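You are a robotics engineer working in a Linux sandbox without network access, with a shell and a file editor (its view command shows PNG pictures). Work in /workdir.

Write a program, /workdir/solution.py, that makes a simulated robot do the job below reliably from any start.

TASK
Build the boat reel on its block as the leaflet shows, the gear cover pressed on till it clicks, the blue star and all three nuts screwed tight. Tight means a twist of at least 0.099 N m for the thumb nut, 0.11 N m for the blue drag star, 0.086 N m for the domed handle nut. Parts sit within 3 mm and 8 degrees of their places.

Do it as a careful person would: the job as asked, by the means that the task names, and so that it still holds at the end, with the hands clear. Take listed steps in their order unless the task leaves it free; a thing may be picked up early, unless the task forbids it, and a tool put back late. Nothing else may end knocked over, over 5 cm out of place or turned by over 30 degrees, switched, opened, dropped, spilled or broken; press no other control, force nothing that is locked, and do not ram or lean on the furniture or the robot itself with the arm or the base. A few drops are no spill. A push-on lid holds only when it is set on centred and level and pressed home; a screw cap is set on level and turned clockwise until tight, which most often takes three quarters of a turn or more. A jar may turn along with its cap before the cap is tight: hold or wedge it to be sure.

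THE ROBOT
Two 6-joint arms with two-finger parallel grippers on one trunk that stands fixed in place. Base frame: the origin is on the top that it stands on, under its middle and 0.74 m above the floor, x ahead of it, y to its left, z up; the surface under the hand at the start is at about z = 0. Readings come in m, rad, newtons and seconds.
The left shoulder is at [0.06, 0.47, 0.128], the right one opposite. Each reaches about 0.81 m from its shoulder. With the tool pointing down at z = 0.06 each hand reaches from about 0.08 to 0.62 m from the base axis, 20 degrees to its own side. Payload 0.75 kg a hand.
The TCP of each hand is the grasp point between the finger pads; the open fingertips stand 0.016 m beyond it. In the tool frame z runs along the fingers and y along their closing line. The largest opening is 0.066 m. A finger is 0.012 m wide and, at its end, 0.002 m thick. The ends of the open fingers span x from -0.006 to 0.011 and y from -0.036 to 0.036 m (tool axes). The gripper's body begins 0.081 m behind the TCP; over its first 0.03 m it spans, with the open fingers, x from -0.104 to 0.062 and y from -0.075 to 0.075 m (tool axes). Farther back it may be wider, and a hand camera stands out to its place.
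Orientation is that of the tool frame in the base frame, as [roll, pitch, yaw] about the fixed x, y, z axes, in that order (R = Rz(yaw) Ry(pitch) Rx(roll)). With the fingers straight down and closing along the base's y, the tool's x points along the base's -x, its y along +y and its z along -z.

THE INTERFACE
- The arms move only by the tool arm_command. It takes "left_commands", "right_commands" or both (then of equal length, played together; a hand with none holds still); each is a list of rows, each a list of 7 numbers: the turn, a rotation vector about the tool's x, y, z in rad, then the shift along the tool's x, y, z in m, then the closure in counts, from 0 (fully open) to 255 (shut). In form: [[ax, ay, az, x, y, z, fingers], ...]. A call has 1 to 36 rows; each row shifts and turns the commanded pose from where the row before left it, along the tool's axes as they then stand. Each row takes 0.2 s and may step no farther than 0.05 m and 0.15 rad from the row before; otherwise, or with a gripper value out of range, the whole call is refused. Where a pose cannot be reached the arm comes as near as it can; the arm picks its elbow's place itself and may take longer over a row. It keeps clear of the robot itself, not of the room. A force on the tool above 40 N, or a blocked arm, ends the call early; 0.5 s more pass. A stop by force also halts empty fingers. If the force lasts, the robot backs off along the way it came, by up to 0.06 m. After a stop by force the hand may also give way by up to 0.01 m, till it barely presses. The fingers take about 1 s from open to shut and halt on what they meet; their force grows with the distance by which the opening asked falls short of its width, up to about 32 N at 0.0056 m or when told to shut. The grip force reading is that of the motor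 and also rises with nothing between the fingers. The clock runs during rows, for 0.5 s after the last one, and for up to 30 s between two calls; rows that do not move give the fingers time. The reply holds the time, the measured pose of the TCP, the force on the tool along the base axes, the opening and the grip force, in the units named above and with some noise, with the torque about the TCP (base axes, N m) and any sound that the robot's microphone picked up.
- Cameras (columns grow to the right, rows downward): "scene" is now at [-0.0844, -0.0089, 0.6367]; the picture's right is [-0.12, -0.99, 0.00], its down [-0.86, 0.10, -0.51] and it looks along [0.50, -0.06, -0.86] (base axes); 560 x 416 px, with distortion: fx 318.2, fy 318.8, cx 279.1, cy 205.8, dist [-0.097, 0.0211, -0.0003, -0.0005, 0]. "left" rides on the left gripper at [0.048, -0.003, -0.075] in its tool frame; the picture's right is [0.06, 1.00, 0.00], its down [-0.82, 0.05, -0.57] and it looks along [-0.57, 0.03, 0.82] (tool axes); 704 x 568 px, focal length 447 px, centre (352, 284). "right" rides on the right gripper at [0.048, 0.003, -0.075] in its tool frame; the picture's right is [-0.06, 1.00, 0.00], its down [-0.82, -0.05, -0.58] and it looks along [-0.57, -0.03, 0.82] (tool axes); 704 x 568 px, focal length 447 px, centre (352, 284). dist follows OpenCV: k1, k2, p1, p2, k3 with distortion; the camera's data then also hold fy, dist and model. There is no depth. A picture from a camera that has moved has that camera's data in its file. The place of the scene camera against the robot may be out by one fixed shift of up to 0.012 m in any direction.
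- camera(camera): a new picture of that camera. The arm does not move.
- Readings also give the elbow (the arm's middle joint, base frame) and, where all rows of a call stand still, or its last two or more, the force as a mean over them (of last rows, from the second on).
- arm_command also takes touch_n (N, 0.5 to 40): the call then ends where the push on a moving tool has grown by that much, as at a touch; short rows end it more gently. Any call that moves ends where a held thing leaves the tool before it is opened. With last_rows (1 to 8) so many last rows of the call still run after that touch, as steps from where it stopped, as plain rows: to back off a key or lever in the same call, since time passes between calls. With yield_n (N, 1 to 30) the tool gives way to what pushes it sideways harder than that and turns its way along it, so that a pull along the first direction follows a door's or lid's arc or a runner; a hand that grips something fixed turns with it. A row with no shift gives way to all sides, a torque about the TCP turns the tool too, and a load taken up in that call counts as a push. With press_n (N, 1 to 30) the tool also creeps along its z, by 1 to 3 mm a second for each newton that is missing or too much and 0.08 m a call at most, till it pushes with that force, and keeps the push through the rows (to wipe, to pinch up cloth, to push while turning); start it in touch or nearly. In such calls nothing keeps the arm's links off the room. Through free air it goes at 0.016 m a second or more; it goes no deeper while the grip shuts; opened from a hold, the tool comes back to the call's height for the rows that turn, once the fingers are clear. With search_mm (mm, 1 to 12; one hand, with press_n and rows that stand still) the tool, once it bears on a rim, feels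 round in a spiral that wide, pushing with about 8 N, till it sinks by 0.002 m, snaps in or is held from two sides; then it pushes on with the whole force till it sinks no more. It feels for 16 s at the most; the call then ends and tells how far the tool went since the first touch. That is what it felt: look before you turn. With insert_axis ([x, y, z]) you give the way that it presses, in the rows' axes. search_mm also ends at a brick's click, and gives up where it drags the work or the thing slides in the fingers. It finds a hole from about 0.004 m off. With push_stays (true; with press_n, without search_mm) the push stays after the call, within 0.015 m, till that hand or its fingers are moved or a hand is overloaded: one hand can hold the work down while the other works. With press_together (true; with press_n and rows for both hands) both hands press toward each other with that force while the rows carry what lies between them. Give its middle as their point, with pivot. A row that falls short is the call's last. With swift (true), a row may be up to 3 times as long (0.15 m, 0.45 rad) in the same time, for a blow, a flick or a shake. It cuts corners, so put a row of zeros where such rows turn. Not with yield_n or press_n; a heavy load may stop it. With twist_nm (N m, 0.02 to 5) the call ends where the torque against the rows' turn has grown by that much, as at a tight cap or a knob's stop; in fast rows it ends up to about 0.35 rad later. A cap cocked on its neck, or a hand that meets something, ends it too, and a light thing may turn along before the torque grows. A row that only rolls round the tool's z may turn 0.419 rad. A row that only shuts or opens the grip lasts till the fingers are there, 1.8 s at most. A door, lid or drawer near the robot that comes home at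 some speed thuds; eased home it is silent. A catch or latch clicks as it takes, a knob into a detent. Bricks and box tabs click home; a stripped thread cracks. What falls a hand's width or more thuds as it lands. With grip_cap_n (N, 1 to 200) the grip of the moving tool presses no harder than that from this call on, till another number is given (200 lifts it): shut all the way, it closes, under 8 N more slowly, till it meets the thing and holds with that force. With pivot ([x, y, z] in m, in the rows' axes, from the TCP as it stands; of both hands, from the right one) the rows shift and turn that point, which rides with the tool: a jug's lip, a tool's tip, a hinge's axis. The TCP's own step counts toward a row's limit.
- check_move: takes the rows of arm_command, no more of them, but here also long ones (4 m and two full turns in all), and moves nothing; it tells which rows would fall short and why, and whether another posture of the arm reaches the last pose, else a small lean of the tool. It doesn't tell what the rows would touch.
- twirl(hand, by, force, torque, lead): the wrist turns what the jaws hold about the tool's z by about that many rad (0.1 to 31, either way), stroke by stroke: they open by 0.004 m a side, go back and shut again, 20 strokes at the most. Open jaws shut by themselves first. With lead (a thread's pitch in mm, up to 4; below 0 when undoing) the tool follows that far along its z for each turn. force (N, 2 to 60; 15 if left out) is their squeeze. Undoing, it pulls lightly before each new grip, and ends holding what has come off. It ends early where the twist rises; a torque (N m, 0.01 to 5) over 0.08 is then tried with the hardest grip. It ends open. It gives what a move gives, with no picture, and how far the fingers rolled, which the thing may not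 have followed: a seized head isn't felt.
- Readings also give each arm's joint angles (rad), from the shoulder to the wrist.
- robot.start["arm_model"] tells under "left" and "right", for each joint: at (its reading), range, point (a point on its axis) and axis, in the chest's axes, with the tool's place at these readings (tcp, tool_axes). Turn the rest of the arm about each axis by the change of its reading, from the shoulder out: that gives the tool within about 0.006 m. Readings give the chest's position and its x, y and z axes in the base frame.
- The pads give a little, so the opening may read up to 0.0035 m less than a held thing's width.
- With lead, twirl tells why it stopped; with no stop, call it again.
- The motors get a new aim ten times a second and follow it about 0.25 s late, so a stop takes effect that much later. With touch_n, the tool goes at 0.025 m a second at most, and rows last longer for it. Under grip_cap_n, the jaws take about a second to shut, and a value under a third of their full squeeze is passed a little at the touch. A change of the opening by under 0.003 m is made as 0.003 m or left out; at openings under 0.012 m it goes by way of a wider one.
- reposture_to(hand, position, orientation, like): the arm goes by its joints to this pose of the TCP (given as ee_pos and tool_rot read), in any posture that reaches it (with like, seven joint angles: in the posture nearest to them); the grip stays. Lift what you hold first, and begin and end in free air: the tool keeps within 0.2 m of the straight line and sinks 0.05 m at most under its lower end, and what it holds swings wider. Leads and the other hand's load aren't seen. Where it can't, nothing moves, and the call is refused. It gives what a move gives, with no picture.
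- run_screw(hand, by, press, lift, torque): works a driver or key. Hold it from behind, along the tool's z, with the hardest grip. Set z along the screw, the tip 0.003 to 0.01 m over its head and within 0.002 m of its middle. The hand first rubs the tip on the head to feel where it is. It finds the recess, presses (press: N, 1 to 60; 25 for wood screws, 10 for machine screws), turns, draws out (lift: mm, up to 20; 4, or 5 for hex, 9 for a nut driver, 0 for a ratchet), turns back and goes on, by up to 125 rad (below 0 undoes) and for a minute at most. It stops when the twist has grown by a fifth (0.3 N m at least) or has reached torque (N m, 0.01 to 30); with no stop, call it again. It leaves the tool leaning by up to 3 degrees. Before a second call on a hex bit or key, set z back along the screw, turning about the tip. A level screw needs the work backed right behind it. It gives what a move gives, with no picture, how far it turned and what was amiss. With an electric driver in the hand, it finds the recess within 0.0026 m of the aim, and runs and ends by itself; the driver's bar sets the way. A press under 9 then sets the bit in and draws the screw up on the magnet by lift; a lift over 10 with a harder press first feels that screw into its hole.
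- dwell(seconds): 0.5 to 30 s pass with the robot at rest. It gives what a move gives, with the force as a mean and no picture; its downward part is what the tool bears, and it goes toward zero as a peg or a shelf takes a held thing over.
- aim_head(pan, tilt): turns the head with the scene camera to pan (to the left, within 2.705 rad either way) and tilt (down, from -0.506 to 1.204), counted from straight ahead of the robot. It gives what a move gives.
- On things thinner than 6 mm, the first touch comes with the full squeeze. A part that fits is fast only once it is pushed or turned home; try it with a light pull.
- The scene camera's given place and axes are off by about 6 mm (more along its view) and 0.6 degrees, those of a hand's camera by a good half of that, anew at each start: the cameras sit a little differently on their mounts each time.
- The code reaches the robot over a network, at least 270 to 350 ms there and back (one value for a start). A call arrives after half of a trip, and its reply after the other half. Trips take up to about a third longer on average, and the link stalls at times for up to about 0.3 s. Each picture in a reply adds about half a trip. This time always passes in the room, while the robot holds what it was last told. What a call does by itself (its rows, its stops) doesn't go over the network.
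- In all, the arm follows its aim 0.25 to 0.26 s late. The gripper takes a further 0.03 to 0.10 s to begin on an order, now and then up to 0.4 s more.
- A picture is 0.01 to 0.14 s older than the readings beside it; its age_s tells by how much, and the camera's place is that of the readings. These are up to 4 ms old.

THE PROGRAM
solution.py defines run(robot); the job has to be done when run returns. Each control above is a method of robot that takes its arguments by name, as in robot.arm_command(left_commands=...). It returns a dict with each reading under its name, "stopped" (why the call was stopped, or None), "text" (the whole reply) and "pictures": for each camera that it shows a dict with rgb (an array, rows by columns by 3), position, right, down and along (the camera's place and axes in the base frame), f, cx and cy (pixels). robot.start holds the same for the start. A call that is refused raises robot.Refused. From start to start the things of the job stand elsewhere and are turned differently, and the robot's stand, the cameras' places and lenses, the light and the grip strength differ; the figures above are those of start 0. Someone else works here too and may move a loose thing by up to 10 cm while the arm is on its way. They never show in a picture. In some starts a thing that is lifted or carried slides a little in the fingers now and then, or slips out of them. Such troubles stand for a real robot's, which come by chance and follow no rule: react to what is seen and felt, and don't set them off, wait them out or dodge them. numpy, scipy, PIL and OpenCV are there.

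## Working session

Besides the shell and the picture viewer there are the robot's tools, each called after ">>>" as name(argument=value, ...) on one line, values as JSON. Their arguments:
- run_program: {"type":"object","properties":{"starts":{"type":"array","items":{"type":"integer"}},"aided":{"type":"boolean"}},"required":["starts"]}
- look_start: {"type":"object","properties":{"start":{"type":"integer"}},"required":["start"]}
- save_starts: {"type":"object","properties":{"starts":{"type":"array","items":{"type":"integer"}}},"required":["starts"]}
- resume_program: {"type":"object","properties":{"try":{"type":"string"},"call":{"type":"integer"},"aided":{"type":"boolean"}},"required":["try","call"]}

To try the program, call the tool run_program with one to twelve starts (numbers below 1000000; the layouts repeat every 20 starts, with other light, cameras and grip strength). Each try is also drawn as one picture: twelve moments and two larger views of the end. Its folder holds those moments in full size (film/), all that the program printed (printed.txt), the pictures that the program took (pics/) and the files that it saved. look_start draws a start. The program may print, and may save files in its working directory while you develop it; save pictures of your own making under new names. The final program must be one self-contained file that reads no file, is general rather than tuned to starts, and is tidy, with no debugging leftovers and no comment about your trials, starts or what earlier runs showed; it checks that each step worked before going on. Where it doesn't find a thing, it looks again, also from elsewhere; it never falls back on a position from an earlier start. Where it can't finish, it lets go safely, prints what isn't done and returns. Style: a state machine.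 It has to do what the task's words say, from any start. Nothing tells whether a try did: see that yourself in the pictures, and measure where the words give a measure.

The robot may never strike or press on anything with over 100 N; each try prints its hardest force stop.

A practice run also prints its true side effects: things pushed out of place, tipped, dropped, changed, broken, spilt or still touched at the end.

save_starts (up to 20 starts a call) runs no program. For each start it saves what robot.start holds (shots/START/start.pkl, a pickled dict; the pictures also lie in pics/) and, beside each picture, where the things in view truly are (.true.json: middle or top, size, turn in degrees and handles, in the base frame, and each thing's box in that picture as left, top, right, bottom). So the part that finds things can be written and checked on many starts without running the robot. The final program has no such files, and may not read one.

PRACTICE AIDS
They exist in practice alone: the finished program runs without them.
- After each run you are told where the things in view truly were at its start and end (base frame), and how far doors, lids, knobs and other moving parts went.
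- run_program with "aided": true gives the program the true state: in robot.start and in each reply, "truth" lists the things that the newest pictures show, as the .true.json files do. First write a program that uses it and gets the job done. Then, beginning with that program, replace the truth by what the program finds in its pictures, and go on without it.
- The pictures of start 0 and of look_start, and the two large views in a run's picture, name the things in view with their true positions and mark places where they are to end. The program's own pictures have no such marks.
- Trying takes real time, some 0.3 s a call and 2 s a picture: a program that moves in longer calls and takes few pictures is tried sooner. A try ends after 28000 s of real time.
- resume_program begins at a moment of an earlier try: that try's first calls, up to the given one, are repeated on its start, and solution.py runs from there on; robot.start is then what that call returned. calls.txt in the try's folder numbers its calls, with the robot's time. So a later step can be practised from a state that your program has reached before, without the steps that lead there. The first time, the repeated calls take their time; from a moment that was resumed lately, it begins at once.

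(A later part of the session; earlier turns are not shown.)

```bash
cd /workdir; cat src/55_plan.py src/58_find.py
```

```text
# ---------------------------------------------------------------- planning

REGRASP_COST = 4.0
HOVER = 0.035


def disc(radius):
    return cv2.getStructuringElement(cv2.MORPH_ELLIPSE, (2 * radius + 1, 2 * radius + 1))


class Terrain:
    """The height of all that stands on the table, by the millimetre, grown by several margins."""

    CORNER, SIZE = np.array([-0.45, -0.68]), (900, 1360)

    def __init__(self, ground, bodies):
        self.grown = {0: ground.copy()}
        for body in bodies:
            points = body.pose(body.shape.skin)
            np.maximum.at(self.grown[0].reshape(-1), self.cells(points), points[:, 2].astype(np.float32))
        for last, margin in ((0, 1), (1, 3), (3, 6), (6, 12)):
            self.grown[margin] = cv2.dilate(self.grown[last], disc(margin - last))

    @classmethod
    def bare(cls, feet, leaflet):
        """The heights of the board with its stands, the leaflet behind it, the arms' feet and the mast between them."""
        x, y = np.indices(cls.SIZE) + cls.CORNER[:, None, None] / MM
        heights = np.where((np.abs(x) <= BOARD_HALF[0] / MM) & (np.abs(y) <= BOARD_HALF[1] / MM), BOARD_TOP / MM, 0.0)
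        behind, aside = ((x - leaflet.p[0] / MM) * leaflet.R[0, k] + (y - leaflet.p[1] / MM) * leaflet.R[1, k] for k in (0, 1))
        heights = np.maximum(heights, np.clip(LEAFLET_SLOPE * behind + 3, 0, 270) * (np.abs(aside) < 216))
        for cx, cy, half_x, half_y, top in STANDS:
            heights[(np.abs(x - cx) <= half_x) & (np.abs(y - cy) <= half_y)] = top
        mast = np.mean([foot([-SHOULDER[0], 0, 0]) for foot in feet], axis=0)
        posts = [(mast, 72, 20), (mast, 38, 600)] + [(foot.p, *size) for foot in feet for size in ((112, 18), (80, 260))]
        for centre, radius, top in posts:
            heights[np.hypot(x - centre[0] / MM, y - centre[1] / MM) < radius] = top
        return (heights * MM).astype(np.float32)

    def cells(self, points):
        index = ((points[..., :2] - self.CORNER.astype(points.dtype)) * 1000 + 0.5).astype(np.int32)
        return np.clip(index[..., 0], 0, self.SIZE[0] - 1) * self.SIZE[1] + np.clip(index[..., 1], 0, self.SIZE[1] - 1)

    def height(self, points, margin=0):
        return self.grown[margin].reshape(-1)[self.cells(points)]

    def covers(self, eye, points):
        """Which of the points something that stands on the board or the table hides from the eye."""
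        shares = np.linspace(0, 0.95, 50)[:, None, None] ** 2
        rays = points + shares * (eye - points)
        return (self.height(rays, 3) > np.maximum(rays[..., 2], BOARD_TOP + 1 * MM)).any(axis=0)

    def headroom(self, points, p, R, margins):
        """For each margin and tool pose: how far the lowest of the tool's points is over the terrain."""
        world = points.astype(np.float32) @ R.astype(np.float32).transpose(0, 2, 1) + p.astype(np.float32)[:, None]
        cells = self.cells(world)
        return [(world[..., 2] - self.grown[margin].reshape(-1)[cells]).min(axis=1) for margin in margins]

    def crowding(self, fingers, p, R):
        """The cost of being near things at these tool poses; infinite at a collision."""
        costs = []
        for first in range(0, len(p), 500):
            some = slice(first, first + 500)
            at1, at3, at6 = self.headroom(fingers, p[some], R[some], (1, 3, 6))
            hand6, hand12 = self.headroom(HAND_POINTS, p[some], R[some], (6, 12))
            cost = 1.5 * (at1 < 1.9 * MM) + 2.0 * (at3 < 0.5 * MM) + 0.7 * (at6 < 0) + 1.5 * (hand12 < 12 * MM)
            costs.append(np.where((at1 < 0.9 * MM) | (hand6 < 4 * MM), np.inf, cost))
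        return np.concatenate(costs) if costs else np.zeros(0)

    def free_spots(self, radius, count=8):
        """Places on the board with room round them, spread over its middle."""
        free = cv2.distanceTransform((np.abs(self.grown[0] - BOARD_TOP) < 1 * MM).astype(np.uint8), cv2.DIST_L2, 5) * MM
        grid = np.array([(x, y, BOARD_TOP) for x in np.arange(-0.09, 0.11, 0.008) for y in np.arange(-0.24, 0.241, 0.008)])
        room = free.reshape(-1)[self.cells(grid)] - radius
        worth = np.where(room > 12 * MM, np.minimum(room, 0.035) - 0.1 * np.abs(grid[:, 1]), -np.inf)
        spots = []
        while len(spots) < count and worth.max() > -np.inf:
            spots.append(grid[np.argmax(worth)])
            worth[np.linalg.norm(grid - spots[-1], axis=1) < 0.055] = -np.inf
        return spots


def approach(R):
    """The way up from a grip that keeps the fingers off the part: square to their closing line."""
    return unit(UP - R[..., 1] * R[..., 2:, 1])


def strain(arm, p, R, care):
    """The cost of the arm's posture: a stretched arm is inexact, and joints need room."""
    room, bend = arm.room(p, R), arm.joints_for(p, R)[..., 2]
    cost = care * (np.maximum(1.3 - bend, 0) / 0.3) ** 2 + 0.5 * np.maximum(1 - room / 0.06, 0) ** 2
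    return np.where(room > 0.004, cost, np.inf)


def upright(arm, point, pivot):
    """The cost and the orientation, at roll 0, that is as near to upright as the arm can be with the tool's pivot at point."""
    leans = np.array([[0, 0, 0]] + [rot_z(way * DEG)[0] * lean * DEG for lean in np.arange(1, 12) for way in range(0, 360, 30)])
    R = np.array([rot(lean) @ DOWN for lean in leans])
    p = point - R @ pivot
    cost = strain(arm, p, R, 1.0) + 50 * (arm.room(p, R) < 0.01) + np.sum(leans ** 2, axis=1) / (3 * DEG) ** 2
    k = np.argmin(cost)
    return cost[k], R[k] @ rot_z(-arm.mirror * arm.joints_for(p[k], R[k])[5])


def hold_costs(arm, terrain, kind, poses, holds, rise=HOVER, care=0.5, upright=0.0):
    """The cost of holding a part at each of the poses (rows) by each of the holds (columns), and rising from there."""
    part_p, part_R = np.array([pose.p for pose in poses]), np.array([pose.R for pose in poses])
    R = (part_R[:, None] @ np.array([hold.R for hold in holds])).reshape(-1, 3, 3)
    p = (part_p[:, None] + np.array([hold.p for hold in holds]) @ part_R.transpose(0, 2, 1)).reshape(-1, 3)
    lean, cost = np.arccos(np.clip(-R[:, 2, 2], -1, 1)), np.full(len(p), np.inf)
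    k = np.flatnonzero((lean < 54 * DEG) & (np.abs(R[:, 2, 1]) < 0.48))
    high = p[k] + rise * approach(R[k])
    cost[k] = (np.maximum(strain(arm, p[k], R[k], care), strain(arm, high, R[k], care * (rise != HOVER)))
               + (lean[k] / (35 * DEG)) ** 2 + upright * (lean[k] / (4 * DEG)) ** 2 + 8 * R[k, 2, 1] ** 2)
    k = np.flatnonzero(cost < 60)
    cost[k] += terrain.crowding(kind.fingers, p[k], R[k])
    k = np.flatnonzero((cost < 60) & (np.abs(R[:, 2, 1]) > 0.05))
    cost[k] += terrain.crowding(kind.fingers, p[k] + 0.6 * HOVER * approach(R[k]), R[k])
    return np.where(cost < 60, cost, np.inf).reshape(len(poses), len(holds))


class Plan:
    """The cheapest way to bring a part to its seat: straight, or by setting it down and taking it anew."""

    def __init__(self, arms, terrain, kind, seat, place, straight=True):
        self.arms, self.terrain, self.kind, self.seat, self.straight = arms, terrain, kind, seat, straight
        spins = ROUND if kind.torque else kind.twins
        self.spins = [Pose(R=rot_z(2 * math.pi * k / spins)) for k in range(spins)]
        self.seats = [place * spin for spin in self.spins]
        self.stages, self.stage_values = [], np.zeros(0)

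    def _seat_costs(self, arm, holds):
        return hold_costs(arm, self.terrain, self.kind, [pose.shifted(self.seat.leave * UP) for pose in self.seats], holds,
                          self.seat.top - self.seat.leave + 8 * MM, care=2.0, upright=bool(self.kind.torque))

    def _onward(self, arm, holds):
        """The cost of the rest of the way, for each seat and stage (rows) and each hold (columns)."""
        costs = self._seat_costs(arm, holds) + (0 if self.straight else np.inf)
        if not self.stages:
            return costs
        return np.vstack([costs, hold_costs(arm, self.terrain, self.kind, self.stages, holds) + self.stage_values[:, None]])

    def _add_stages(self, tipped):
        """Work out, for places where the part could be set down, what it costs to go on from there."""
        kind, groups = self.kind, []
        for n, spot in enumerate(self.terrain.free_spots(kind.radius)):
            for k in range(12):
                ways = [(Pose(), 0 if kind.twins == ROUND else k)]
                if tipped and kind.rolls:
                    lying = Pose([-kind.height / 2, 0, kind.radius], rot_y(math.pi / 2))
                    ways += [(lying, 20 + k), (lying * Pose(R=rot_z(math.pi)), 20 + k)]
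                    ways += [(Pose(kind.height * UP, rot_y(math.pi)), 40)] * (kind.name == "thumb nut")
                self.stages += [Pose(spot, rot_z(k * 30 * DEG)) * way for way, _ in ways]
                groups += [50 * n + group for _, group in ways]
        if not self.stages:
            return
        costs = [hold_costs(arm, self.terrain, kind, self.stages, kind.holds) for arm in self.arms]
        onward = [self._seat_costs(arm, kind.holds).min(axis=0) for arm in self.arms]
        own = np.array([hold.cost for hold in kind.holds])
        for _ in range(4):
            best = np.full(max(groups) + 1, np.inf)
            for cost, rest in zip(costs, onward):
                np.minimum.at(best, groups, (cost + own + rest).min(axis=1))
            self.stage_values = best[groups] + REGRASP_COST
            onward = [np.minimum(rest, (cost + self.stage_values[:, None]).min(axis=0)) for cost, rest in zip(costs, onward)]

    def _best_grasp(self, likenesses, holds, shun):
        options = [(np.inf, None)]
        for arm in self.arms:
            picks = hold_costs(arm, self.terrain, self.kind, likenesses, holds) + [hold.cost for hold in holds]
            for R in (R for shunned_arm, R in shun if shunned_arm is arm):
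                alike = np.einsum("lij,hij->lh", [like.R.T @ R for like in likenesses], [hold.R for hold in holds]) > 2.85
                picks += 4.0 * alike
            usable = [k for k in np.argsort(picks.min(axis=0))[:80] if np.isfinite(picks[:, k].min())]
            if usable:
                totals = picks[:, usable].min(axis=0) + self._onward(arm, [holds[k] for k in usable]).min(axis=0)
                k = usable[np.argmin(totals)]
                options.append((totals.min(), (arm, likenesses[np.argmin(picks[:, k])], holds[k], picks[:, k].min())))
        return min(options, key=lambda option: option[0])

    def grasp(self, pose, shun=()):
        """The arm, a likeness of the part's pose and the hold on that; or None. Tool poses like those in shun cost more."""
        likenesses = self.kind.likenesses(pose)
        self.cost, best = self._best_grasp(likenesses, self.kind.holds, shun)
        if self.cost > REGRASP_COST + 1:
            self._add_stages(tipped=pose.tilt > 60 * DEG)
            self.cost, best = self._best_grasp(likenesses, self.kind.holds, shun)
        if best is None or best[3] > 5:
            self.cost, best = min((self.cost, best), self._best_grasp(likenesses, self.kind.odd_holds(), shun),
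                                  key=lambda option: option[0])
        return best and best[:3]

    def destination(self, arm, hold):
        """Where to bring the part that the arm holds so: its seat and its turn there, or no seat and a pose; or None."""
        costs = self._onward(arm, [hold])[:, 0]
        if costs.min() > REGRASP_COST + 3 and not self.stages:
            self._add_stages(tipped=hold.R[2, 2] > -0.6)
            costs = self._onward(arm, [hold])[:, 0]
        best = np.argmin(costs)
        return (self.seat if best < len(self.seats) else None, (self.spins + self.stages)[best]) if np.isfinite(costs[best]) else None


def route(arm, terrain, goal, points):
    """Joint readings that lead the tool up, over everything with these of its points, and down to goal."""
    end = arm.joints_for(goal.p, goal.R)
    count = math.ceil(max(np.abs((end - arm.q) * [20, 20, 16, 10, 10, 8]).max(), 1))
    plain = [arm.pose_at(q) for q in np.linspace(arm.q, end, count + 1)]
    R = np.array([pose.R for pose in plain])
    shoulder = arm.base.value(SHOULDER * [1, arm.mirror, 1])
    wrists = np.array([pose.p for pose in plain]) - HAND * R[:, :, 2] - shoulder
    reach, lifts = np.maximum(np.linalg.norm(wrists, axis=1), 0.58), np.zeros(count + 1)
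    for _ in range(4):
        height = wrists[:, 2] + lifts
        inward = np.minimum(np.sqrt(np.maximum(reach ** 2 - height ** 2, 0)) / np.linalg.norm(wrists[:, :2], axis=1), 1)
        p = shoulder + np.c_[wrists[:, :2] * inward[:, None], height] + HAND * R[:, :, 2]
        lack = 12 * MM - terrain.headroom(points, p, R, (12,))[0]
        if lack.max() < 1 * MM:
            break
        needs = maximum_filter1d(lifts + np.clip(lack, 0, 0.12), 3)
        lifts = np.minimum(np.maximum.accumulate(needs), np.maximum.accumulate(needs[::-1])[::-1])
    across = np.clip(arm.joints_for(p, R), JOINTS_LOW - 0.1, JOINTS_HIGH)
    across[:, 5] = np.linspace(arm.q[5], end[5], count + 1)
    rise = arm.line(arm.q, arm.pose_at(across[0]), 0.025, False) if lifts[0] > 1 * MM else []
    return rise + list(across[1:]) + arm.line(across[-1], goal, 0.02, True)


def vantage(arm, terrain, point, distance, shun=()):
    """The cost and the tool pose of a good view of the point from that far, unlike the views from the eyes in shun."""
    mount = arm.camera.place.value
    R = np.array([level(yaw * DEG) @ rot_y(lean * DEG) for yaw in range(0, 360, 15) for lean in (-10, 0, 10, 20, 30)])
    p = point - R @ mount([0, -0.1 * distance, distance])
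    sights = unit(p + R @ mount.p - point)
    cost = strain(arm, p, R, 0.3) + 4 * (1 - sights[:, 2]) + 0.15 * np.abs(arm.joints_for(p, R) - arm.q).sum(axis=1)
    for eye in shun:
        cost += 3 * np.exp((sights @ unit(eye - point) - 1) / 0.1)
    rays = point + np.linspace(0.015, distance, 30)[:, None, None] * sights
    cost += 3 * (terrain.height(rays, 6) > rays[..., 2] + 10 * MM).any(axis=0)
    cost[p[:, 2] < 0.09] = np.inf
    cost[terrain.headroom(np.vstack([HAND_POINTS, finger_points(OPEN, OPEN)]), p, R, (12,))[0] < 25 * MM] = np.inf
    return cost.min(), Pose(p[np.argmin(cost)], R[np.argmin(cost)])
# ---------------------------------------------------------------- recognising parts

LIKELY, FAINT = 0.6, 0.45


def edge_tensor(rgb):
    """The products xx, xy and yy of the picture's relative slopes."""
    rgb = rgb.astype(np.float32)
    brightness = cv2.blur(rgb.mean(axis=2), (5, 5))[..., None] + 25
    dx, dy = (cv2.Sobel(rgb, -1, x, 1 - x) / 8 / brightness for x in (1, 0))
    return np.stack([(dx * dx).sum(axis=2), (dx * dy).sum(axis=2), (dy * dy).sum(axis=2)], axis=-1)


def spots_in(view, terrain):
    """How bold, and where, edges run in more than one direction, apart from what stands on the terrain. The boldest come first."""
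    grid = np.stack(np.meshgrid(np.arange(1.5, view.width, 4), np.arange(1.5, view.height, 4)), axis=-1)
    ground = view.on_level(grid.reshape(-1, 2), 0.0)
    bare = ~terrain.covers(view.pose.p, ground) & (np.linalg.norm(ground - view.pose.p, axis=1) < 0.42)
    bare &= np.linalg.norm(np.abs(view.on_level(grid.reshape(-1, 2), BOARD_TOP)[:, :2]) - BOARD_HALF, axis=1) > 9 * MM
    bare = cv2.resize(bare.reshape(grid.shape[:2]).astype(np.uint8), (view.width, view.height), interpolation=cv2.INTER_NEAREST)
    tensor = edge_tensor(view.rgb)
    tensor *= (cv2.erode(bare & view.free, disc(3)) / (tensor[..., 0] + tensor[..., 2] + 0.12 ** 2))[..., None]
    scale = 4 * MM * view.f / view.pose.p[2]
    xx, xy, yy = cv2.GaussianBlur(tensor, (0, 0), scale).transpose(2, 0, 1)
    bold = (xx + yy) / 2 - np.hypot((xx - yy) / 2, xy)
    peaks = np.argwhere((bold >= cv2.dilate(bold, disc(round(2.5 * scale)))) & (bold > 0.03))
    return sorted(((bold[v, u], np.array([u, v], float)) for v, u in peaks), key=lambda spot: -spot[0])


def restings(kind, turns, point, terrain):
    """How a part with one of these orientations can rest near point: its middle's height, its orientation and
    whether it is tipped off a step."""
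    around = arc(0, 0, kind.radius + 5 * MM, 0, 345, 24) @ np.eye(2, 3)
    uphill, skin = terrain.height(point + around) @ around, kind.shape.skin[::5] - kind.middle
    tries = [(0, 0)]
    if np.linalg.norm(uphill) > 1e-5:
        tries += [(1, 0), (-1, 0)] + [(0, tip) for tip in (12, 24, 36) if kind.radius > 12 * MM]
    poses = {}
    for (k, turn), (slide, tip) in itertools.product(enumerate(turns), tries):
        R = rot(np.cross(unit(uphill), UP) * tip * DEG) @ turn
        points = skin @ R.T + slide * (kind.radius + 5 * MM) * unit(uphill)
        height = (terrain.height(point + points) - points[:, 2]).max()
        poses[k, tip, round(height / (2 * MM))] = height, R, tip > 0
    return list(poses.values())


def even_places(edges, known, count):
    """Pixels on a body's bare surface, away from its edges, each with a way along which the picture should not change."""
    view, body = edges.view, edges.body
    some = slice(None, None, len(body.shape.skin) // count + 1)
    points, walls = body.pose(body.shape.skin[some]), body.shape.walls[some]
    pixels, depth = view.project(points)
    bare = view.shows(pixels, depth) & ~np.any([other.hides(view.pose.p, points, -0.5 * MM) for other in (body, *known)], axis=0)
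    bare &= np.linalg.norm(pixels[:, None] - edges.pixels, axis=2).min(axis=1, initial=np.inf) > 3.5
    up = unit(view.project(points + 0.1 * MM * body.pose.R[:, 2])[0] - pixels)
    return np.vstack([pixels[bare], pixels[bare & ~walls]]), np.vstack([up[bare], up[bare & ~walls, ::-1] * [1, -1]])


class Sighting(Body):
    """A part of some kind, fitted to pictures from a guess. worth tells how well it fits them, from 0 to 1."""

    def __init__(self, kind, pose, tipped, views, known):
        belief, views = Belief(), [copy.copy(view) for view in views]
        body = Placed(belief, kind.shape, pose, spread(1.5, 5 if tipped else 0.7, 3 if tipped else 0.4, 5))
        cameras = [Placed(belief, None, view.pose, spread(0.8, 0.1)) for view in views]
        for view, camera in zip(views, cameras):
            belief.absorb(view, camera, [body], known, widest=3)
        super().__init__(kind.shape, body.pose)
        for view, camera in zip(views, cameras):
            view.pose = camera.pose
        self.kind, self.tipped, self.middle = kind, tipped, self.pose(kind.middle)
        lengths, marks = np.array([self._fit(view, known) for view in views]).T
        self.worth = marks @ lengths / (lengths.sum() + 1) * self._colour_fit(views[0])
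        self.evidence = (self.worth - FAINT) * lengths.sum() / len(views)

    def _fit(self, view, known):
        """How much of its edges the view shows, and a mark for how clearly they are there with an even surface between."""
        edges = Edges(view, self, known, 3)
        if len(edges.points) < 5:
            return 0, 0
        across, along = view.slopes(edges.pixels, edges.normals), view.slopes(edges.pixels, edges.normals[:, ::-1] * [1, -1])
        lengths, found = edges.lengths(), edges.match(view.pose, self.pose, 1.0)[1] / edges.weights / 0.8
        found *= np.clip(across / (across + along + 1e-9) + 0.25, 0.5, 1)
        pixels, ways = even_places(edges, known, 600)
        slopes = view.slopes(pixels, ways) if len(pixels) else np.zeros(1)
        return lengths.sum(), found @ lengths / lengths.sum() - 0.25 * np.mean(slopes / (slopes + 0.07 ** 2))

    def _colour_fit(self, view):
        pixels, depth = view.project(self.pose(self.shape.skin[::7]))
        shown = view.shows(pixels, depth)
        if shown.mean() < 0.6:
            return 0.0
        brass = np.percentile(colour_cues(view.sample(pixels[shown][None])[0])[:, BRASS], 65)
        lack = {BRASS: 0.18 - brass, LIGHT: brass - 0.15, DARK: brass - 0.15}.get(self.kind.colour, 0)
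        return float(np.clip(1 - 4 * lack, 0, 1))

    def differs(self, other):
        """Whether the other is another kind of part, or one that points another way."""
        along = self.pose.R[:, 2] @ other.pose.R[:, 2]
        return other.kind is not self.kind or (abs(along) if self.kind.two_ended else along) < 0.8

    def rests_on(self, terrain):
        """Whether it neither floats nor sticks in other things."""
        points = self.pose(self.shape.skin[::3])
        return (points[:, 2] - terrain.height(points, 1)).min() < 3 * MM and np.mean(points[:, 2] < terrain.height(points) - 2 * MM) < 0.2


def sightings(kind, pixel, views, terrain, known):
    """The ways in which a part of this kind could be what the first view shows near that pixel."""
    view, half, reach = views[0], 56, 22
    point = view.on_level(pixel, terrain.height(view.on_level(pixel, BOARD_TOP)) + kind.middle[2])
    zoom = min(17 * np.linalg.norm(point - view.pose.p) / (kind.size * view.f), 1.5)
    patch = cv2.getRectSubPix(view.rgb, (round((2 * half + 1) / zoom),) * 2, tuple(pixel))
    tensor, angles = edge_tensor(cv2.resize(patch, (2 * half + 1,) * 2, interpolation=cv2.INTER_AREA)), np.arange(8) * math.pi / 8
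    across = np.maximum(tensor @ np.array([np.cos(angles) ** 2, np.sin(2 * angles), np.sin(angles) ** 2], np.float32), 0)
    maps = across / (across + 0.05 ** 2) * (across / (tensor[..., :1] + tensor[..., 2:] + 1e-9)) ** 3
    windows = sliding_window_view(cv2.GaussianBlur(maps, (0, 0), 0.7), (2 * reach + 1,) * 2, axis=(0, 1))

    def responses(pixels, ways):
        """For each shift of the pixels: how clearly the picture changes there along the ways."""
        u, v = np.clip(np.round((pixels - pixel) * zoom).astype(int) + half - reach, 0, 2 * (half - reach)).T
        return windows[v, u, np.round(np.arctan2(ways[:, 1], ways[:, 0]) * 8 / math.pi).astype(int) % 8]

    found = []
    for turns in kind.ways():
        guesses = []
        for height, R, tipped in restings(kind, turns, point, terrain):
            edges = Edges(view, Body(kind.shape, Pose(view.on_level(pixel, height) - R @ kind.middle, R)), reach=0)
            lengths, uneven = edges.lengths(), responses(*even_places(edges, (), 200))
            scores = (np.tensordot(lengths, responses(edges.pixels, edges.normals), 1) / (lengths.sum() + 2 / zoom)
                      - 0.5 * uneven.sum(axis=0) / (len(uneven) + 3))
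            shift = (np.array(np.unravel_index(np.argmax(scores), scores.shape)[::-1]) - reach) / zoom
            guesses.append((scores.max(), Pose(view.on_level(pixel + shift, height) - R @ kind.middle, R), tipped))
        guesses.sort(key=lambda guess: -guess[0])
        found += [Sighting(kind, pose, tipped, views, known) for score, pose, tipped in guesses[:4] if score > 0.22]
    return [sighting for sighting in found if sighting.rests_on(terrain)]
```

```bash
cd /workdir; cat src/60_cell.py src/65_search.py
```

```text
# ---------------------------------------------------------------- the work place

class Trouble(Exception):
    """A step did not work."""


class Part(Placed):
    """One of the reel's parts. It has a seat once it is mounted."""

    def __init__(self, belief, kind, pose, sigma):
        super().__init__(belief, kind.shape, pose, sigma)
        self.kind, self.seat, self.doubts = kind, None, 0

    def loosen(self, *sigmas, **more):
        self.belief.loosen(self.place, spread(*sigmas, **more))


class Cell:
    """The robot and what it knows of its surroundings, in the board's axes."""

    def __init__(self, robot):
        self.robot, self.belief, self.kinds = robot, Belief(), make_kinds()
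        self.arms = [Arm(robot, side, self.belief) for side in ("left", "right")]
        self.parts, self.missing, self.working = [], [self.kinds[seat.kind] for seat in SEATS], None
        self.board = Placed(self.belief, board_shape(), Pose(), np.zeros(6))
        self.frame = Placed(self.belief, frame_shape(), Pose(SPINDLE), spread(0.3, 0, 0, 0.2))
        self.leaflet = Placed(self.belief, leaflet_shape(), Pose([0.183, 0, 0]), np.array([10 * MM, 45 * MM, 0, 0, 0, 3 * DEG]))
        self.base, self.ground = Pose(), None

    def find_board(self):
        """Spread the arms, look down with the head and set up the board's axes."""
        for arm in self.arms:
            arm.renew_aim()
            arm.go(self.parking(arm), pace=0.04)
        for pan, tilt, ahead in ((0, 1.1, 0.28), (0.15, 1.0, 0.36), (-0.15, 1.2, 0.22)):
            self.robot.aim_head(pan=pan, tilt=tilt)
            view, belief = View(self.robot.camera(camera="scene")["pictures"]["scene"]), Belief()
            board = Placed(belief, self.board.shape, Pose([ahead, 0, 0]), spread(60, 0, 0, 6))
            head = Placed(belief, None, view.pose, spread(7, 0.5))
            if belief.lock_on(view, head, [board])[0][0] > 0.7:
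                break
        else:
            raise Trouble("the board is not to be seen")
        self.base = board.pose.inv()
        for arm in self.arms:
            arm.base.value = self.base
        head = Placed(self.belief, None, self.base * head.pose, spread(3, 0.5))
        self.belief.absorb(view, head, [self.board, self.frame])
        self.belief.lock_on(view, head, [self.leaflet])
        self.belief.loosen(self.leaflet.place, spread(1.5, 0, 0, 0.4))
        self.map_ground()

    def map_ground(self):
        self.ground = Terrain.bare([arm.base.value * Pose(SHOULDER * [1, arm.mirror, 0]) for arm in self.arms], self.leaflet.pose)

    def calibrate(self, arm):
        """Learn where the camera sits on the hand and what the joints' readings are off by. Gives the views."""
        out, backdrop = -arm.mirror, View(self.robot.start["pictures"][arm.side])
        backdrop.rgb = np.maximum(backdrop.rgb, arm.picture().rgb)
        for x, y, yaw in ((0.0, 0.12, 1.2), (0.02, 0.1, 1.8), (-0.04, 0.16, 0.8)):
            self.travel(arm, Pose([x, out * y, 0.24], level(arm.mirror * yaw)))
            view, before = arm.picture(), self.belief.snapshot()
            backdrop.rgb = np.maximum(backdrop.rgb, view.rgb)
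            if self.belief.lock_on(backdrop, arm.camera, [arm.fingers])[0][0] > 0.88:
                arm.mask_fingers(view)
                if self.belief.lock_on(view, arm.camera, [self.board, self.frame])[1][0] > 0.65:
                    break
            self.belief.restore(before)
        else:
            raise Trouble(f"the {arm.side} hand's camera does not show what it should")
        views = []
        for x, y, z, yaw in ((-0.03, 0.07, 0.19, 1.2), (-0.04, 0.04, 0.17, 2.4), (-0.04, 0.03, 0.16, 0.0),
                             (0.04, 0.12, 0.12, 2.0), (-0.05, 0.15, 0.11, 1.4)):
            arm.go(Pose([x, out * y, z], level(arm.mirror * yaw)))
            views.append(self.look(arm))
            if len(views) == 1:
                arm.learn_friction()
        self.map_ground()
        return views

    @staticmethod
    def parking(arm):
        return arm.base.value * Pose([0.32, -0.47 * arm.mirror, 0.24], DOWN)

    @property
    def clicked(self):
        return any(arm.clicked for arm in self.arms)

    def bodies(self):
        return [self.board, self.frame, self.leaflet, *self.parts]

    def terrain(self, without=None, more=()):
        standing = [part for part in self.parts if part is not without and part.carrier not in self.arms]
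        return Terrain(self.ground, [self.frame, *standing, *more])

    def place_of(self, seat):
        """The pose of a part that sits on this seat."""
        host = next((part for part in self.parts if part.kind.name == seat.host and part.seat), None)
        if seat.host != "frame" and not host:
            return self.place_of(next(other for other in SEATS if other.kind == seat.host)) * Pose(seat.point)
        return (host or self.frame).pose * Pose(seat.point)

    def seat_for(self, part):
        return [seat for seat in SEATS if seat.kind == part.kind.name][-1]

    def sits_on(self, part, seat, height):
        """Whether the part is on the seat's pin, turned the right way and no farther up than height."""
        offsets = [self.place_of(seat).inv() * pose for pose in part.kind.likenesses(part.pose)]
        return any(np.linalg.norm(offset.p[:2]) < SEATED and -SEATED < offset.p[2] < height and offset.tilt < 7 * DEG
                   and (part.kind.torque or part.kind.twins == ROUND or abs(offset.yaw) < 7 * DEG) for offset in offsets)

    def hard_to_get_later(self, part):
        """Whether the growing reel will be in the way of taking the part, so that it is better moved now."""
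        if np.linalg.norm((part.pose.p - SPINDLE)[:2]) > 0.15:
            return False
        seat = self.seat_for(part)
        built = [Body(self.kinds[other.kind].shape, self.place_of(other)) for other in SEATS[:SEATS.index(seat)]]
        later = Plan(self.arms, self.terrain(part, built), part.kind, seat, self.place_of(seat))
        later.grasp(part.pose)
        if later.cost < 8:
            return False
        now = Plan(self.arms, self.terrain(part), part.kind, seat, self.place_of(seat), straight=False)
        now.grasp(part.pose)
        return now.cost < later.cost - 1

    def add(self, sighting):
        tipped = sighting.tipped
        self.parts.append(Part(self.belief, sighting.kind, sighting.pose, spread(1.2, 3 if tipped else 0.5, 1.5 if tipped else 0.4, 2)))
        self.missing.remove(sighting.kind)

    def lose(self, part):
        self.parts.remove(part)
        self.missing.append(part.kind)

    def jolt(self):
        """The frame's block stands loose, and may have shifted under a touch."""
        self.belief.loosen(self.frame.place, spread(0.4, 0, 0, 0.3))

    def look(self, arm):
        """Take a picture with the hand's camera and fit what is known to it. Parts that are not there are left out."""
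        view, bodies, before = arm.picture(), self.bodies(), self.belief.snapshot()
        view.support = dict(zip(bodies, self.belief.absorb(view, arm.camera, bodies)))
        view.absent = [body for body in bodies[2:] if view.support[body][1] > 8 and view.support[body][0] < 0.45]
        for part in self.parts:
            if view.support[part][1] > 12 and part.carrier is None:
                part.doubts = part.doubts + 1 if part in view.absent else 0
        if view.absent:
            self.belief.restore(before)
            self.belief.absorb(view, arm.camera, [body for body in bodies if body not in view.absent], view.absent)
        return view

    def peek(self, point, distance, terrain, shun=()):
        """A view of the point by the arm that gets the better one, or None."""
        options = [(*vantage(arm, terrain, point, distance, shun), arm) for arm in self.arms]
        cost, pose, arm = min(options, key=lambda option: option[0] + 0.7 * (option[2] is not self.working))
        if cost == np.inf:
            return None
        self.travel(arm, pose)
        if arm.closure:
            arm.grip(OPEN, 0)
        return self.look(arm)

    def travel(self, arm, goal):
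        """Bring the tool to goal over all that stands in the way, with the other arm parked."""
        if self.working not in (arm, None):
            self.travel(self.working, self.parking(self.working))
        self.working = arm
        if not arm.aim_known:
            arm.renew_aim()
        loads = [part.place.value(part.shape.skin[::23]) for part in self.parts if part.carrier is arm]
        arm.drive(route(arm, self.terrain(), goal, np.vstack([HAND_POINTS, finger_points(arm.gap, arm.gap), *loads])))
        if arm.diverted:
            raise Trouble("the arm was stopped on its way")
# ---------------------------------------------------------------- searching the table

FAR, NEAR = 0.27, 0.175


def clear_best(found):
    """The best of the sightings at one place, if it is good and no different one comes near it."""
    best = max(found, key=lambda sighting: sighting.evidence, default=None)
    if best and best.worth > LIKELY and all(other.evidence < 0.55 * best.evidence for other in found if best.differs(other)):
        return best
    return None


class Search:
    """Looks for the parts that are missing: where they are expected, then wherever something stands out."""

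    def __init__(self, cell, near=None, thorough=False):
        self.cell, self.near, self.thorough, self.terrain = cell, near, thorough, cell.terrain()
        self.views, self.seen, self.leads, self.places, self.examined = [], [], [], [], []
        x, y = np.meshgrid(np.arange(-0.32, 0.24, 0.01), np.arange(-0.46, 0.461, 0.01), indexing="ij")
        self.grid = np.stack([x, y, 0 * x], axis=-1)
        self.grid[..., 2] = np.minimum(self.terrain.height(self.grid), BOARD_TOP) + 8 * MM
        self.chances = self.chance(self.grid)

    def chance(self, points):
        """How likely a part is to lie at the points."""
        chance = np.exp(-np.linalg.norm(np.maximum(np.abs(points[..., :2]) - BOARD_HALF - 0.05, 0), axis=-1) / 0.04)
        if self.near is not None:
            chance += 20 * np.exp(-np.sum((points - self.near)[..., :2] ** 2, axis=-1) / (2 * 0.07 ** 2))
        return chance * (self.terrain.height(points) < 0.17) * (self.cell.base.inv()(points)[..., 0] > -0.04)

    def chosen(self):
        """The sightings that account best for the missing parts, one at each place."""
        options = [[max((s for s in found if s.kind is kind and s.worth > LIKELY), key=lambda s: s.evidence, default=None)
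                    for kind in self.cell.missing] for found in self.places]
        values = np.array([[s.evidence if s else 0 for s in row] for row in options]).reshape(len(options), len(self.cell.missing))
        values *= values > 0.5 * values.max(axis=1, keepdims=True, initial=0)
        return [options[i][j] for i, j in zip(*linear_sum_assignment(-values)) if values[i, j] > 0]

    def note(self, found, views):
        """Keep the sightings at one place, and see what stands out beside it."""
        if any(sighting.worth > LIKELY for sighting in found):
            self.places.append(found)
            self.terrain = self.cell.terrain(more=self.chosen())
            self.leads += [(bold, point, view) for view in views for bold, _, point in self.spots(view)[:12]]

    def study(self, view):
        """Note which places a picture shows, and what in it is worth a closer look."""
        shown = np.linalg.norm(self.grid - view.pose.p, axis=-1) < 0.35
        for shift in ((8, 0, 0), (-8, 0, 0), (0, 8, 0), (0, -8, 0)):
            shown &= view.shows(*view.project(self.grid + np.array(shift) * MM))
        self.seen.append((view.pose.p, shown))
        self.leads += [(bold, point, view) for bold, _, point in self.spots(view)[:12]]
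        self.views = self.views[-11:] + [view]

    def unseen(self):
        """For each place of the grid, the chance that a part lies there and has not been in view."""
        chances = self.chances.copy()
        for eye, shown in self.seen:
            chances[shown] *= np.where(self.terrain.covers(eye, self.grid[shown]), 1, 0.03)
        return chances

    def spots(self, view):
        """Boldness, pixel and place of what stands out. A thorough search looks on top of known things as well."""
        spots = spots_in(view, Terrain(self.cell.ground, []) if self.thorough else self.terrain)
        return [(bold, pixel, view.on_level(pixel, self.terrain.height(view.on_level(pixel, BOARD_TOP)) * 0.5 + BOARD_TOP))
                for bold, pixel in spots]

    def peek(self, point, distance, shun=()):
        view = self.cell.peek(point, distance, self.terrain, [view.pose.p for view in shun])
        if view:
            self.study(view)
        return view

    def expect(self, kind, poses):
        """See whether a part is at one of these poses, which lie close together."""
        point, known = poses[0](kind.middle), self.cell.bodies()
        around = point + kind.size / 2 * np.vstack([np.eye(3), -np.eye(3)])
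        views = sorted((view for view in self.views if view.shows(*view.project(around)).all()),
                       key=lambda view: np.linalg.norm(view.pose.p - point))[:2]
        for peeks in range(3):
            fits = [(Sighting(kind, pose, self.near is not None, views, known), pose) for pose in poses if len(views) == 2]
            found = [sighting for sighting, pose in fits if abs(sighting.pose.p[2] - pose.p[2]) < SEATED]
            if clear_best(found) or peeks == 2:
                return self.note(found, [])
            views = [view for view in [self.peek(point, NEAR, views[:1])] if view] + views[:1]

    def follow(self, point, source):
        """Look closely at a place, from several sides if need be."""
        views, found, known = [source], [], [*self.cell.bodies(), *self.chosen()]
        taken = [best.kind for best in map(clear_best, self.places) if best]
        kinds = [kind for kind in dict.fromkeys(self.cell.missing) if taken.count(kind) < self.cell.missing.count(kind)]
        aim, best = point, None
        for _ in range(3):
            view = self.peek(aim, NEAR, views)
            if not view:
                break
            views.insert(0, view)
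            found = [Sighting(old.kind, old.pose, old.tipped, views[:3], known) for old in found if old.worth > FAINT]
            pixels = [pixel for _, pixel, place in self.spots(view) if np.linalg.norm((place - aim)[:2]) < 0.025]
            for pixel in pixels[:3]:
                if not clear_best(found):
                    found += [sighting for kind in kinds for sighting in sightings(kind, pixel, views[:3], self.terrain, known)]
                best = max(found, key=lambda sighting: sighting.evidence, default=None)
                found = [sighting for sighting in found if np.linalg.norm(sighting.middle - best.middle) < best.kind.size]
            if not best or best.worth < FAINT or clear_best(found):
                break
            aim = best.middle
        self.examined.append((point, 4 * MM if clear_best(found) else 12 * MM))
        self.note(found, views)

    def next_lead(self, least):
        """The best lead of at least that boldness that nothing accounts for yet."""
        chosen, here = self.chosen(), self.cell.working.pose.p

        def is_open(point, view):
            beyond = point + 0.03 * unit(point - view.pose.p)
            return (self.chance(point) > 0.03 and all(np.linalg.norm((point - place)[:2]) > reach for place, reach in self.examined)
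                    and not any(sighting.hides(view.pose.p, beyond[None], 3 * MM)[0] for sighting in chosen))

        self.leads = [lead for lead in self.leads if is_open(*lead[1:])]
        return max((lead for lead in self.leads if lead[0] > least), default=None,
                   key=lambda lead: lead[0] - 0.5 * np.linalg.norm(lead[1] - here) + 0.02 * self.chance(lead[1]))

    def run(self):
        """Go on till all missing parts are found or nothing is left to look at, and take in what is found."""
        for _ in range(60):
            if len(self.chosen()) == len(self.cell.missing):
                break
            lead = self.next_lead(0.09)
            if not lead:
                unseen = self.unseen()
                around = cv2.GaussianBlur(unseen, (0, 0), 4, borderType=cv2.BORDER_CONSTANT)
                if around.max() > 0.04:
                    point = self.grid[np.unravel_index(np.argmax(around * unseen ** 0.1), around.shape)]
                    self.chances[np.linalg.norm(self.grid - point, axis=-1) < 0.025] *= 0.3
                    self.peek(point, FAR, self.views)
                    continue
                lead = self.next_lead(0.05)
            if not lead:
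                break
            self.follow(*lead[1:])
        for sighting in self.chosen():
            self.cell.add(sighting)
```

```bash
cd /workdir; cat src/70_hand.py
```

```text
# ---------------------------------------------------------------- handling one part

PITCH = 1 * MM
LONG_STROKE, SHORT_STROKE = 4.9, 0.6
FIRST_ROLL, LAST_ROLL = -2.2, 2.8


class Handling:
    """What one arm does with one part."""

    def __init__(self, cell, arm, part):
        self.cell, self.arm, self.part, self.kind = cell, arm, part, part.kind
        self.seat, self.target, self.width = None, Pose(), part.kind.width
        self.origin, self.rest, self.puzzles = None, part.pose, 0

    @property
    def place(self):
        """Where the part is to go: target counts from its seat, if it has one."""
        return self.cell.place_of(self.seat) * self.target if self.seat else self.target

    @property
    def offset(self):
        """The part's pose as seen from where it is to go."""
        return self.place.inv() * self.part.pose

    @property
    def held(self):
        return self.part.carrier is self.arm and self.arm.gap > 2.5 * MM

    @property
    def firm(self):
        """Whether the fingers are shut across the part as they should be."""
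        return -4.5 * MM < self.arm.gap - self.width < 3 * MM and self.puzzles < 2

    def holding(self, up):
        """The tool pose at which the held part is that far over its place."""
        return self.place.shifted(up * (self.place.R[:, 2] if self.seat else UP)) * self.part.place.value.inv()

    def look(self):
        view = self.cell.look(self.arm)
        share, length = view.support[self.part]
        if self.held and share < 0.62 and length > 8:
            self.refind(view)
        elif self.part in view.absent:
            raise Trouble(f"the {self.kind.name} is not where it was")
        return view

    def refind(self, view):
        """See how the part lies after it has slid between the fingers."""
        arm, part, pad = self.arm, self.part, Pose(np.array([2.5, 0, 12]) * MM)
        known = [body for body in self.cell.bodies() if body is not part]
        slides = [Pose(np.array([x, 0, z]) * MM, rot_y(turn * DEG))
                  for x in (-3.5, 0, 3.5) for z in (-3, 0, 3, 6) for turn in (-24, -12, 0, 12, 24)]
        best = max((Sighting(self.kind, arm.pose * pad * slide * pad.inv() * part.place.value, True, [view], known)
                    for slide in slides), key=lambda sighting: sighting.worth)
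        if best.worth < FAINT:
            self.puzzles += 1
            raise Trouble(f"the {self.kind.name} is not to be made out between the fingers")
        part.place.value = arm.pose.inv() * best.pose
        self.cell.belief.forget(part.place, spread(1, 2))
        self.cell.look(arm)

    def check(self):
        if self.arm.diverted or (self.part.carrier is self.arm and not self.held):
            raise Trouble(f"the move with the {self.kind.name} was cut short")

    def opening(self, tool):
        """The widest handy gap for which the fingers have room at this tool pose."""
        terrain = self.cell.terrain(self.part)
        for spare in (14, 11, 8, 6):
            gap = min(self.width + spare * MM, OPEN)
            if terrain.headroom(finger_points(self.width, gap), tool.p[None], tool.R[None], (3,))[0][0] > 0.9 * MM:
                break
        return gap

    def reach(self, goal, gap):
        """Come down to a tool pose, which goal() gives anew after each look, with the fingers that far apart."""
        def over(up):
            return goal().shifted(up * approach(goal().R))

        self.cell.travel(self.arm, over(HOVER))
        self.arm.grip(gap, 0)
        for up, pace in ((0.4 * HOVER, 0.01), (0, 0.005)):
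            self.look()
            self.arm.go(over(up), pace=pace)
            self.check()

    def close(self):
        self.arm.grip(0)
        if not self.firm:
            raise Trouble(f"the fingers did not close on the {self.kind.name}")

    def pick(self, likeness, hold):
        arm, part = self.arm, self.part
        part.place.value, self.width, self.origin = likeness, hold.width, likeness * hold
        self.reach(lambda: part.pose * hold, self.opening(self.origin))
        self.look()
        arm.settle(part.pose * hold, TIP * UP, 0.6 * MM, 3)
        self.close()
        part.hand_to(arm)
        part.loosen(0.7, 1.5)
        self.look()
        self.rise(0.025)
        self.check()
        part.loosen(0.4, 1)
        self.look()

    def rise(self, way):
        self.arm.go(self.arm.pose.shifted(way * approach(self.arm.pose.R)), pace=0.008)

    def carry(self, up):
        """Bring the part over its place. Tells whether it still lies in the fingers as before."""
        before = self.part.place.value
        self.cell.travel(self.arm, self.holding(up + 12 * MM))
        self.check()
        self.part.loosen(0.6, 1.5)
        self.look()
        slide = before.inv() * self.part.place.value
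        if np.linalg.norm(slide(self.kind.grip) - self.kind.grip) > 2 * MM or slide.tilt > 4 * DEG:
            return False
        self.arm.go(self.holding(up + 1 * MM), pace=0.005)
        self.check()
        self.part.loosen(0.2, 0.5)
        self.look()
        return True

    def centre(self, up):
        """Hold the part exactly over its place."""
        for _ in range(3):
            self.arm.settle(self.holding(up), self.part.place.value.p, 0.35 * MM, 4)
            self.check()
            self.look()
            if np.linalg.norm(self.offset.p[:2]) < 0.45 * MM:
                break

    def lower(self, up):
        way = self.offset.p[2] - up
        if way > 0.5 * MM:
            self.arm.go(self.holding(up), pace=max(1.5 * MM, way / 10), free=False)
            self.check()

    def press(self, force, **options):
        """Push straight down on the part's place."""
        axis = self.arm.pose.R.T @ -self.place.R[:, 2]
        self.arm.send([self.arm.still] * (2 if options else 15), press_n=force, insert_axis=axis.tolist(), **options)
        self.part.loosen(0.7, 2)
        self.cell.jolt()
        self.look()

    def slide_on(self):
        """Lower the part along its pin, feeling for the way where it catches."""
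        seat = self.seat
        for rim in seat.rims:
            if self.offset.p[2] > rim + 4 * MM:
                self.lower(rim + 2 * MM)
            self.lower(max(rim - 5 * MM, seat.leave - 1.5 * MM))
            self.pass_down(max(rim - 1.7 * MM, seat.leave + 1 * MM))
        self.lower(seat.leave)
        self.pass_down(seat.leave + 2.5 * MM)

    def pass_down(self, height):
        if self.offset.p[2] > height:
            self.press(6, search_mm=2)
        if self.offset.p[2] > height:
            raise Trouble(f"the {self.kind.name} does not go on to its pin")

    def set_down(self):
        self.lower(-0.5 * MM)
        self.let_go()
        self.part.loosen(0.5, 0.5)
        self.look()

    def let_go(self):
        """Open the fingers and rise clear of the part."""
        self.arm.grip(self.opening(self.arm.pose), 1)
        if self.part.carrier is self.arm:
            self.part.hand_to(self.seat and self.cell.frame)
        self.rise(0.03)

    def lift_off(self):
        """Raise the held part, so far that it is off its pin if it was on it."""
        near = self.seat and np.linalg.norm(self.offset.p[:2]) < 0.02
        self.rise(max(self.seat.top - self.offset.p[2] if near else 0, 0) + 0.012)

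    def put_back(self):
        """Let the part go just over where it was taken from, however it lies in the fingers."""
        points = (self.origin * self.part.place.value)(self.part.shape.skin)
        up = max((self.cell.terrain().height(points) - points[:, 2]).max(), 0) + 1 * MM
        self.seat = None
        self.cell.travel(self.arm, self.origin.shifted((up + HOVER) * UP))
        self.arm.go(self.origin.shifted(up * UP), pace=0.005, free=False)
        self.let_go()

    def withdraw(self):
        """Get the hand clear of whatever it has shut on."""
        if self.arm.closure == 255:
            self.arm.grip(self.arm.gap + 8 * MM, 1)
        self.rise(0.035)

    def hints(self):
        """Groups of poses where the part may well be once it is out of the hand: where it lay, or on its pin."""
        groups = [[self.rest]]
        if self.seat:
            yaws = [self.offset.yaw + turn for turn in (0, -0.3, 0.3, -0.6, 0.6)][:1 if self.kind.twins == ROUND else None]
            groups.insert(0, [self.place * Pose(up * UP, rot_z(yaw)) for up in np.arange(0, self.seat.top + 2 * MM, 3 * MM) for yaw in yaws])
        return groups

    def leave_seated(self):
        """Let go, and see whether the part has come to lie on its seat."""
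        part = self.part
        self.let_go()
        part.place.value = self.cell.frame.pose.inv() * self.place * Pose(R=rot_z(self.offset.yaw))
        self.cell.belief.forget(part.place, spread(0.5, 1, 1.5, 2))
        self.cell.jolt()
        self.look()
        if not self.cell.sits_on(part, self.seat, SEATED):
            raise Trouble(f"the {self.kind.name} does not sit on its seat")

    def snap_on(self):
        """Press the cover home till it clicks: in the grip first, then with the fingertips on its top."""
        arm, part = self.arm, self.part
        for force in (20, 24):
            if self.held and not self.cell.clicked:
                self.press(force)
        if not self.cell.clicked:
            if self.held:
                self.let_go()
            top = (self.kind.height + 3 * MM) * UP
            R = upright(arm, part.pose(top), TIP * UP)[1]
            R = R @ rot_z(wrap(Pose(R=R @ DOWN).yaw - part.pose.yaw, math.pi))
            self.reach(lambda: Pose(part.pose(top) - R @ (TIP * UP), R), 0.025)
            self.press(30)
            self.rise(0.035)
        if not self.cell.clicked:
            raise Trouble(f"the {self.kind.name} has not clicked")

    def _rolled(self, R, roll, pivot, sunk=0.0):
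        """The tool rolled from the orientation R, with its point pivot on the part's axis."""
        R = R @ rot_z(roll)
        return Pose(self.place([0, 0, max(self.offset.p[2] - sunk, 0) + self.kind.grip[2]]) - R @ pivot, R)

    def _stroke(self, poses, twist):
        """Turn the nut by leading the tool through the poses. Tells whether the twist stopped it."""
        arm, part, first, roll = self.arm, self.part, self.arm.pose, self.arm.roll
        arm.drive([arm.joints_for(pose.p, pose.R) for pose in poses], free=False, rest=3, twist_nm=twist)
        turned = arm.roll - roll + wrap(-Pose(R=arm.pose.R @ first.R.T).yaw - arm.roll + roll)
        sunk = min(turned * PITCH / (2 * math.pi), max(self.offset.p[2], 0))
        part.place.value *= Pose(-sunk * UP, rot_z(-turned))
        part.loosen(0.2, 0.5, 0.5, 4)
        self.cell.jolt()
        if "torque" not in (arm.reply["stopped"] or "torque"):
            raise Trouble(f"the stroke with the {self.kind.name} was cut short")
        return bool(arm.reply["stopped"])

    def _regrip(self, R, roll, pivot):
        """Open, go round the nut to about that roll and take it anew."""
        arm, kind, centred = self.arm, self.kind, pivot * [1, 0, 1]
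        gap = min(2 * kind.radius + 10 * MM, OPEN)
        if kind.twins != ROUND:
            roll += wrap(Pose(R=R @ rot_z(roll) @ DOWN).yaw - self.part.pose.yaw + 0.3, 2 * math.pi / kind.twins) - 0.3
        if np.linalg.norm(arm.pose(pivot) - self._rolled(R, roll, pivot)(pivot)) > 0.015:
            self.reach(lambda: self._rolled(R, roll, pivot), gap)
        else:
            arm.grip(gap, 0)
            if abs(roll - arm.roll) > 0.3:
                arm.settle(self._rolled(R, arm.roll, centred), centred, 1.5 * MM, 1)
                arm.roll_to(roll)
        self.look()
        arm.settle(self._rolled(R, roll, pivot), pivot, 0.8 * MM, 3)
        self.close()

    def screw(self):
        """Turn the nut down its thread in long strokes, make sure of the stop with a fresh grip, then tighten it twice."""
        arm, part, kind = self.arm, self.part, self.kind
        if self.held:
            part.hand_to(self.cell.frame)
            axis = Pose(part.pose.p, self.place.R)
            poses = (axis * Pose(-turn * PITCH / (2 * math.pi) * UP, rot_z(-turn)) * axis.inv() * arm.pose
                     for turn in np.arange(0.144, LONG_STROKE, 0.144))
            poses = list(itertools.takewhile(lambda pose: arm.room(pose.p, pose.R) > 0.01, poses))
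            if len(poses) > 2:
                self._stroke(poses, 1.5 * kind.torque)
        pivot = np.array([0.5 * MM, -kind.grip[1], TIP - kind.depth * MM])
        R = upright(arm, self.place((self.seat.leave / 2 + kind.grip[2]) * UP), pivot)[1]
        stops, long_strokes = 0, 0
        while stops < 4:
            long_strokes += not stops
            if long_strokes > 16:
                raise Trouble(f"the {kind.name} does not get tight")
            pivot[0] = 2.5 * MM if stops else 0.5 * MM
            self._regrip(R, arm.roll if stops and arm.roll < 1.2 else FIRST_ROLL, pivot)
            way, step = (SHORT_STROKE, 0.06) if stops else (min(LONG_STROKE, LAST_ROLL - arm.roll), 0.144)
            stopped = self._stroke([self._rolled(R, arm.roll + turn, pivot, turn * PITCH / (2 * math.pi))
                                    for turn in np.arange(step, way, step)], (1.3 if stops < 2 else 2.1) * kind.torque)
            stops = stops + 1 if stopped or stops >= 2 else 0
```

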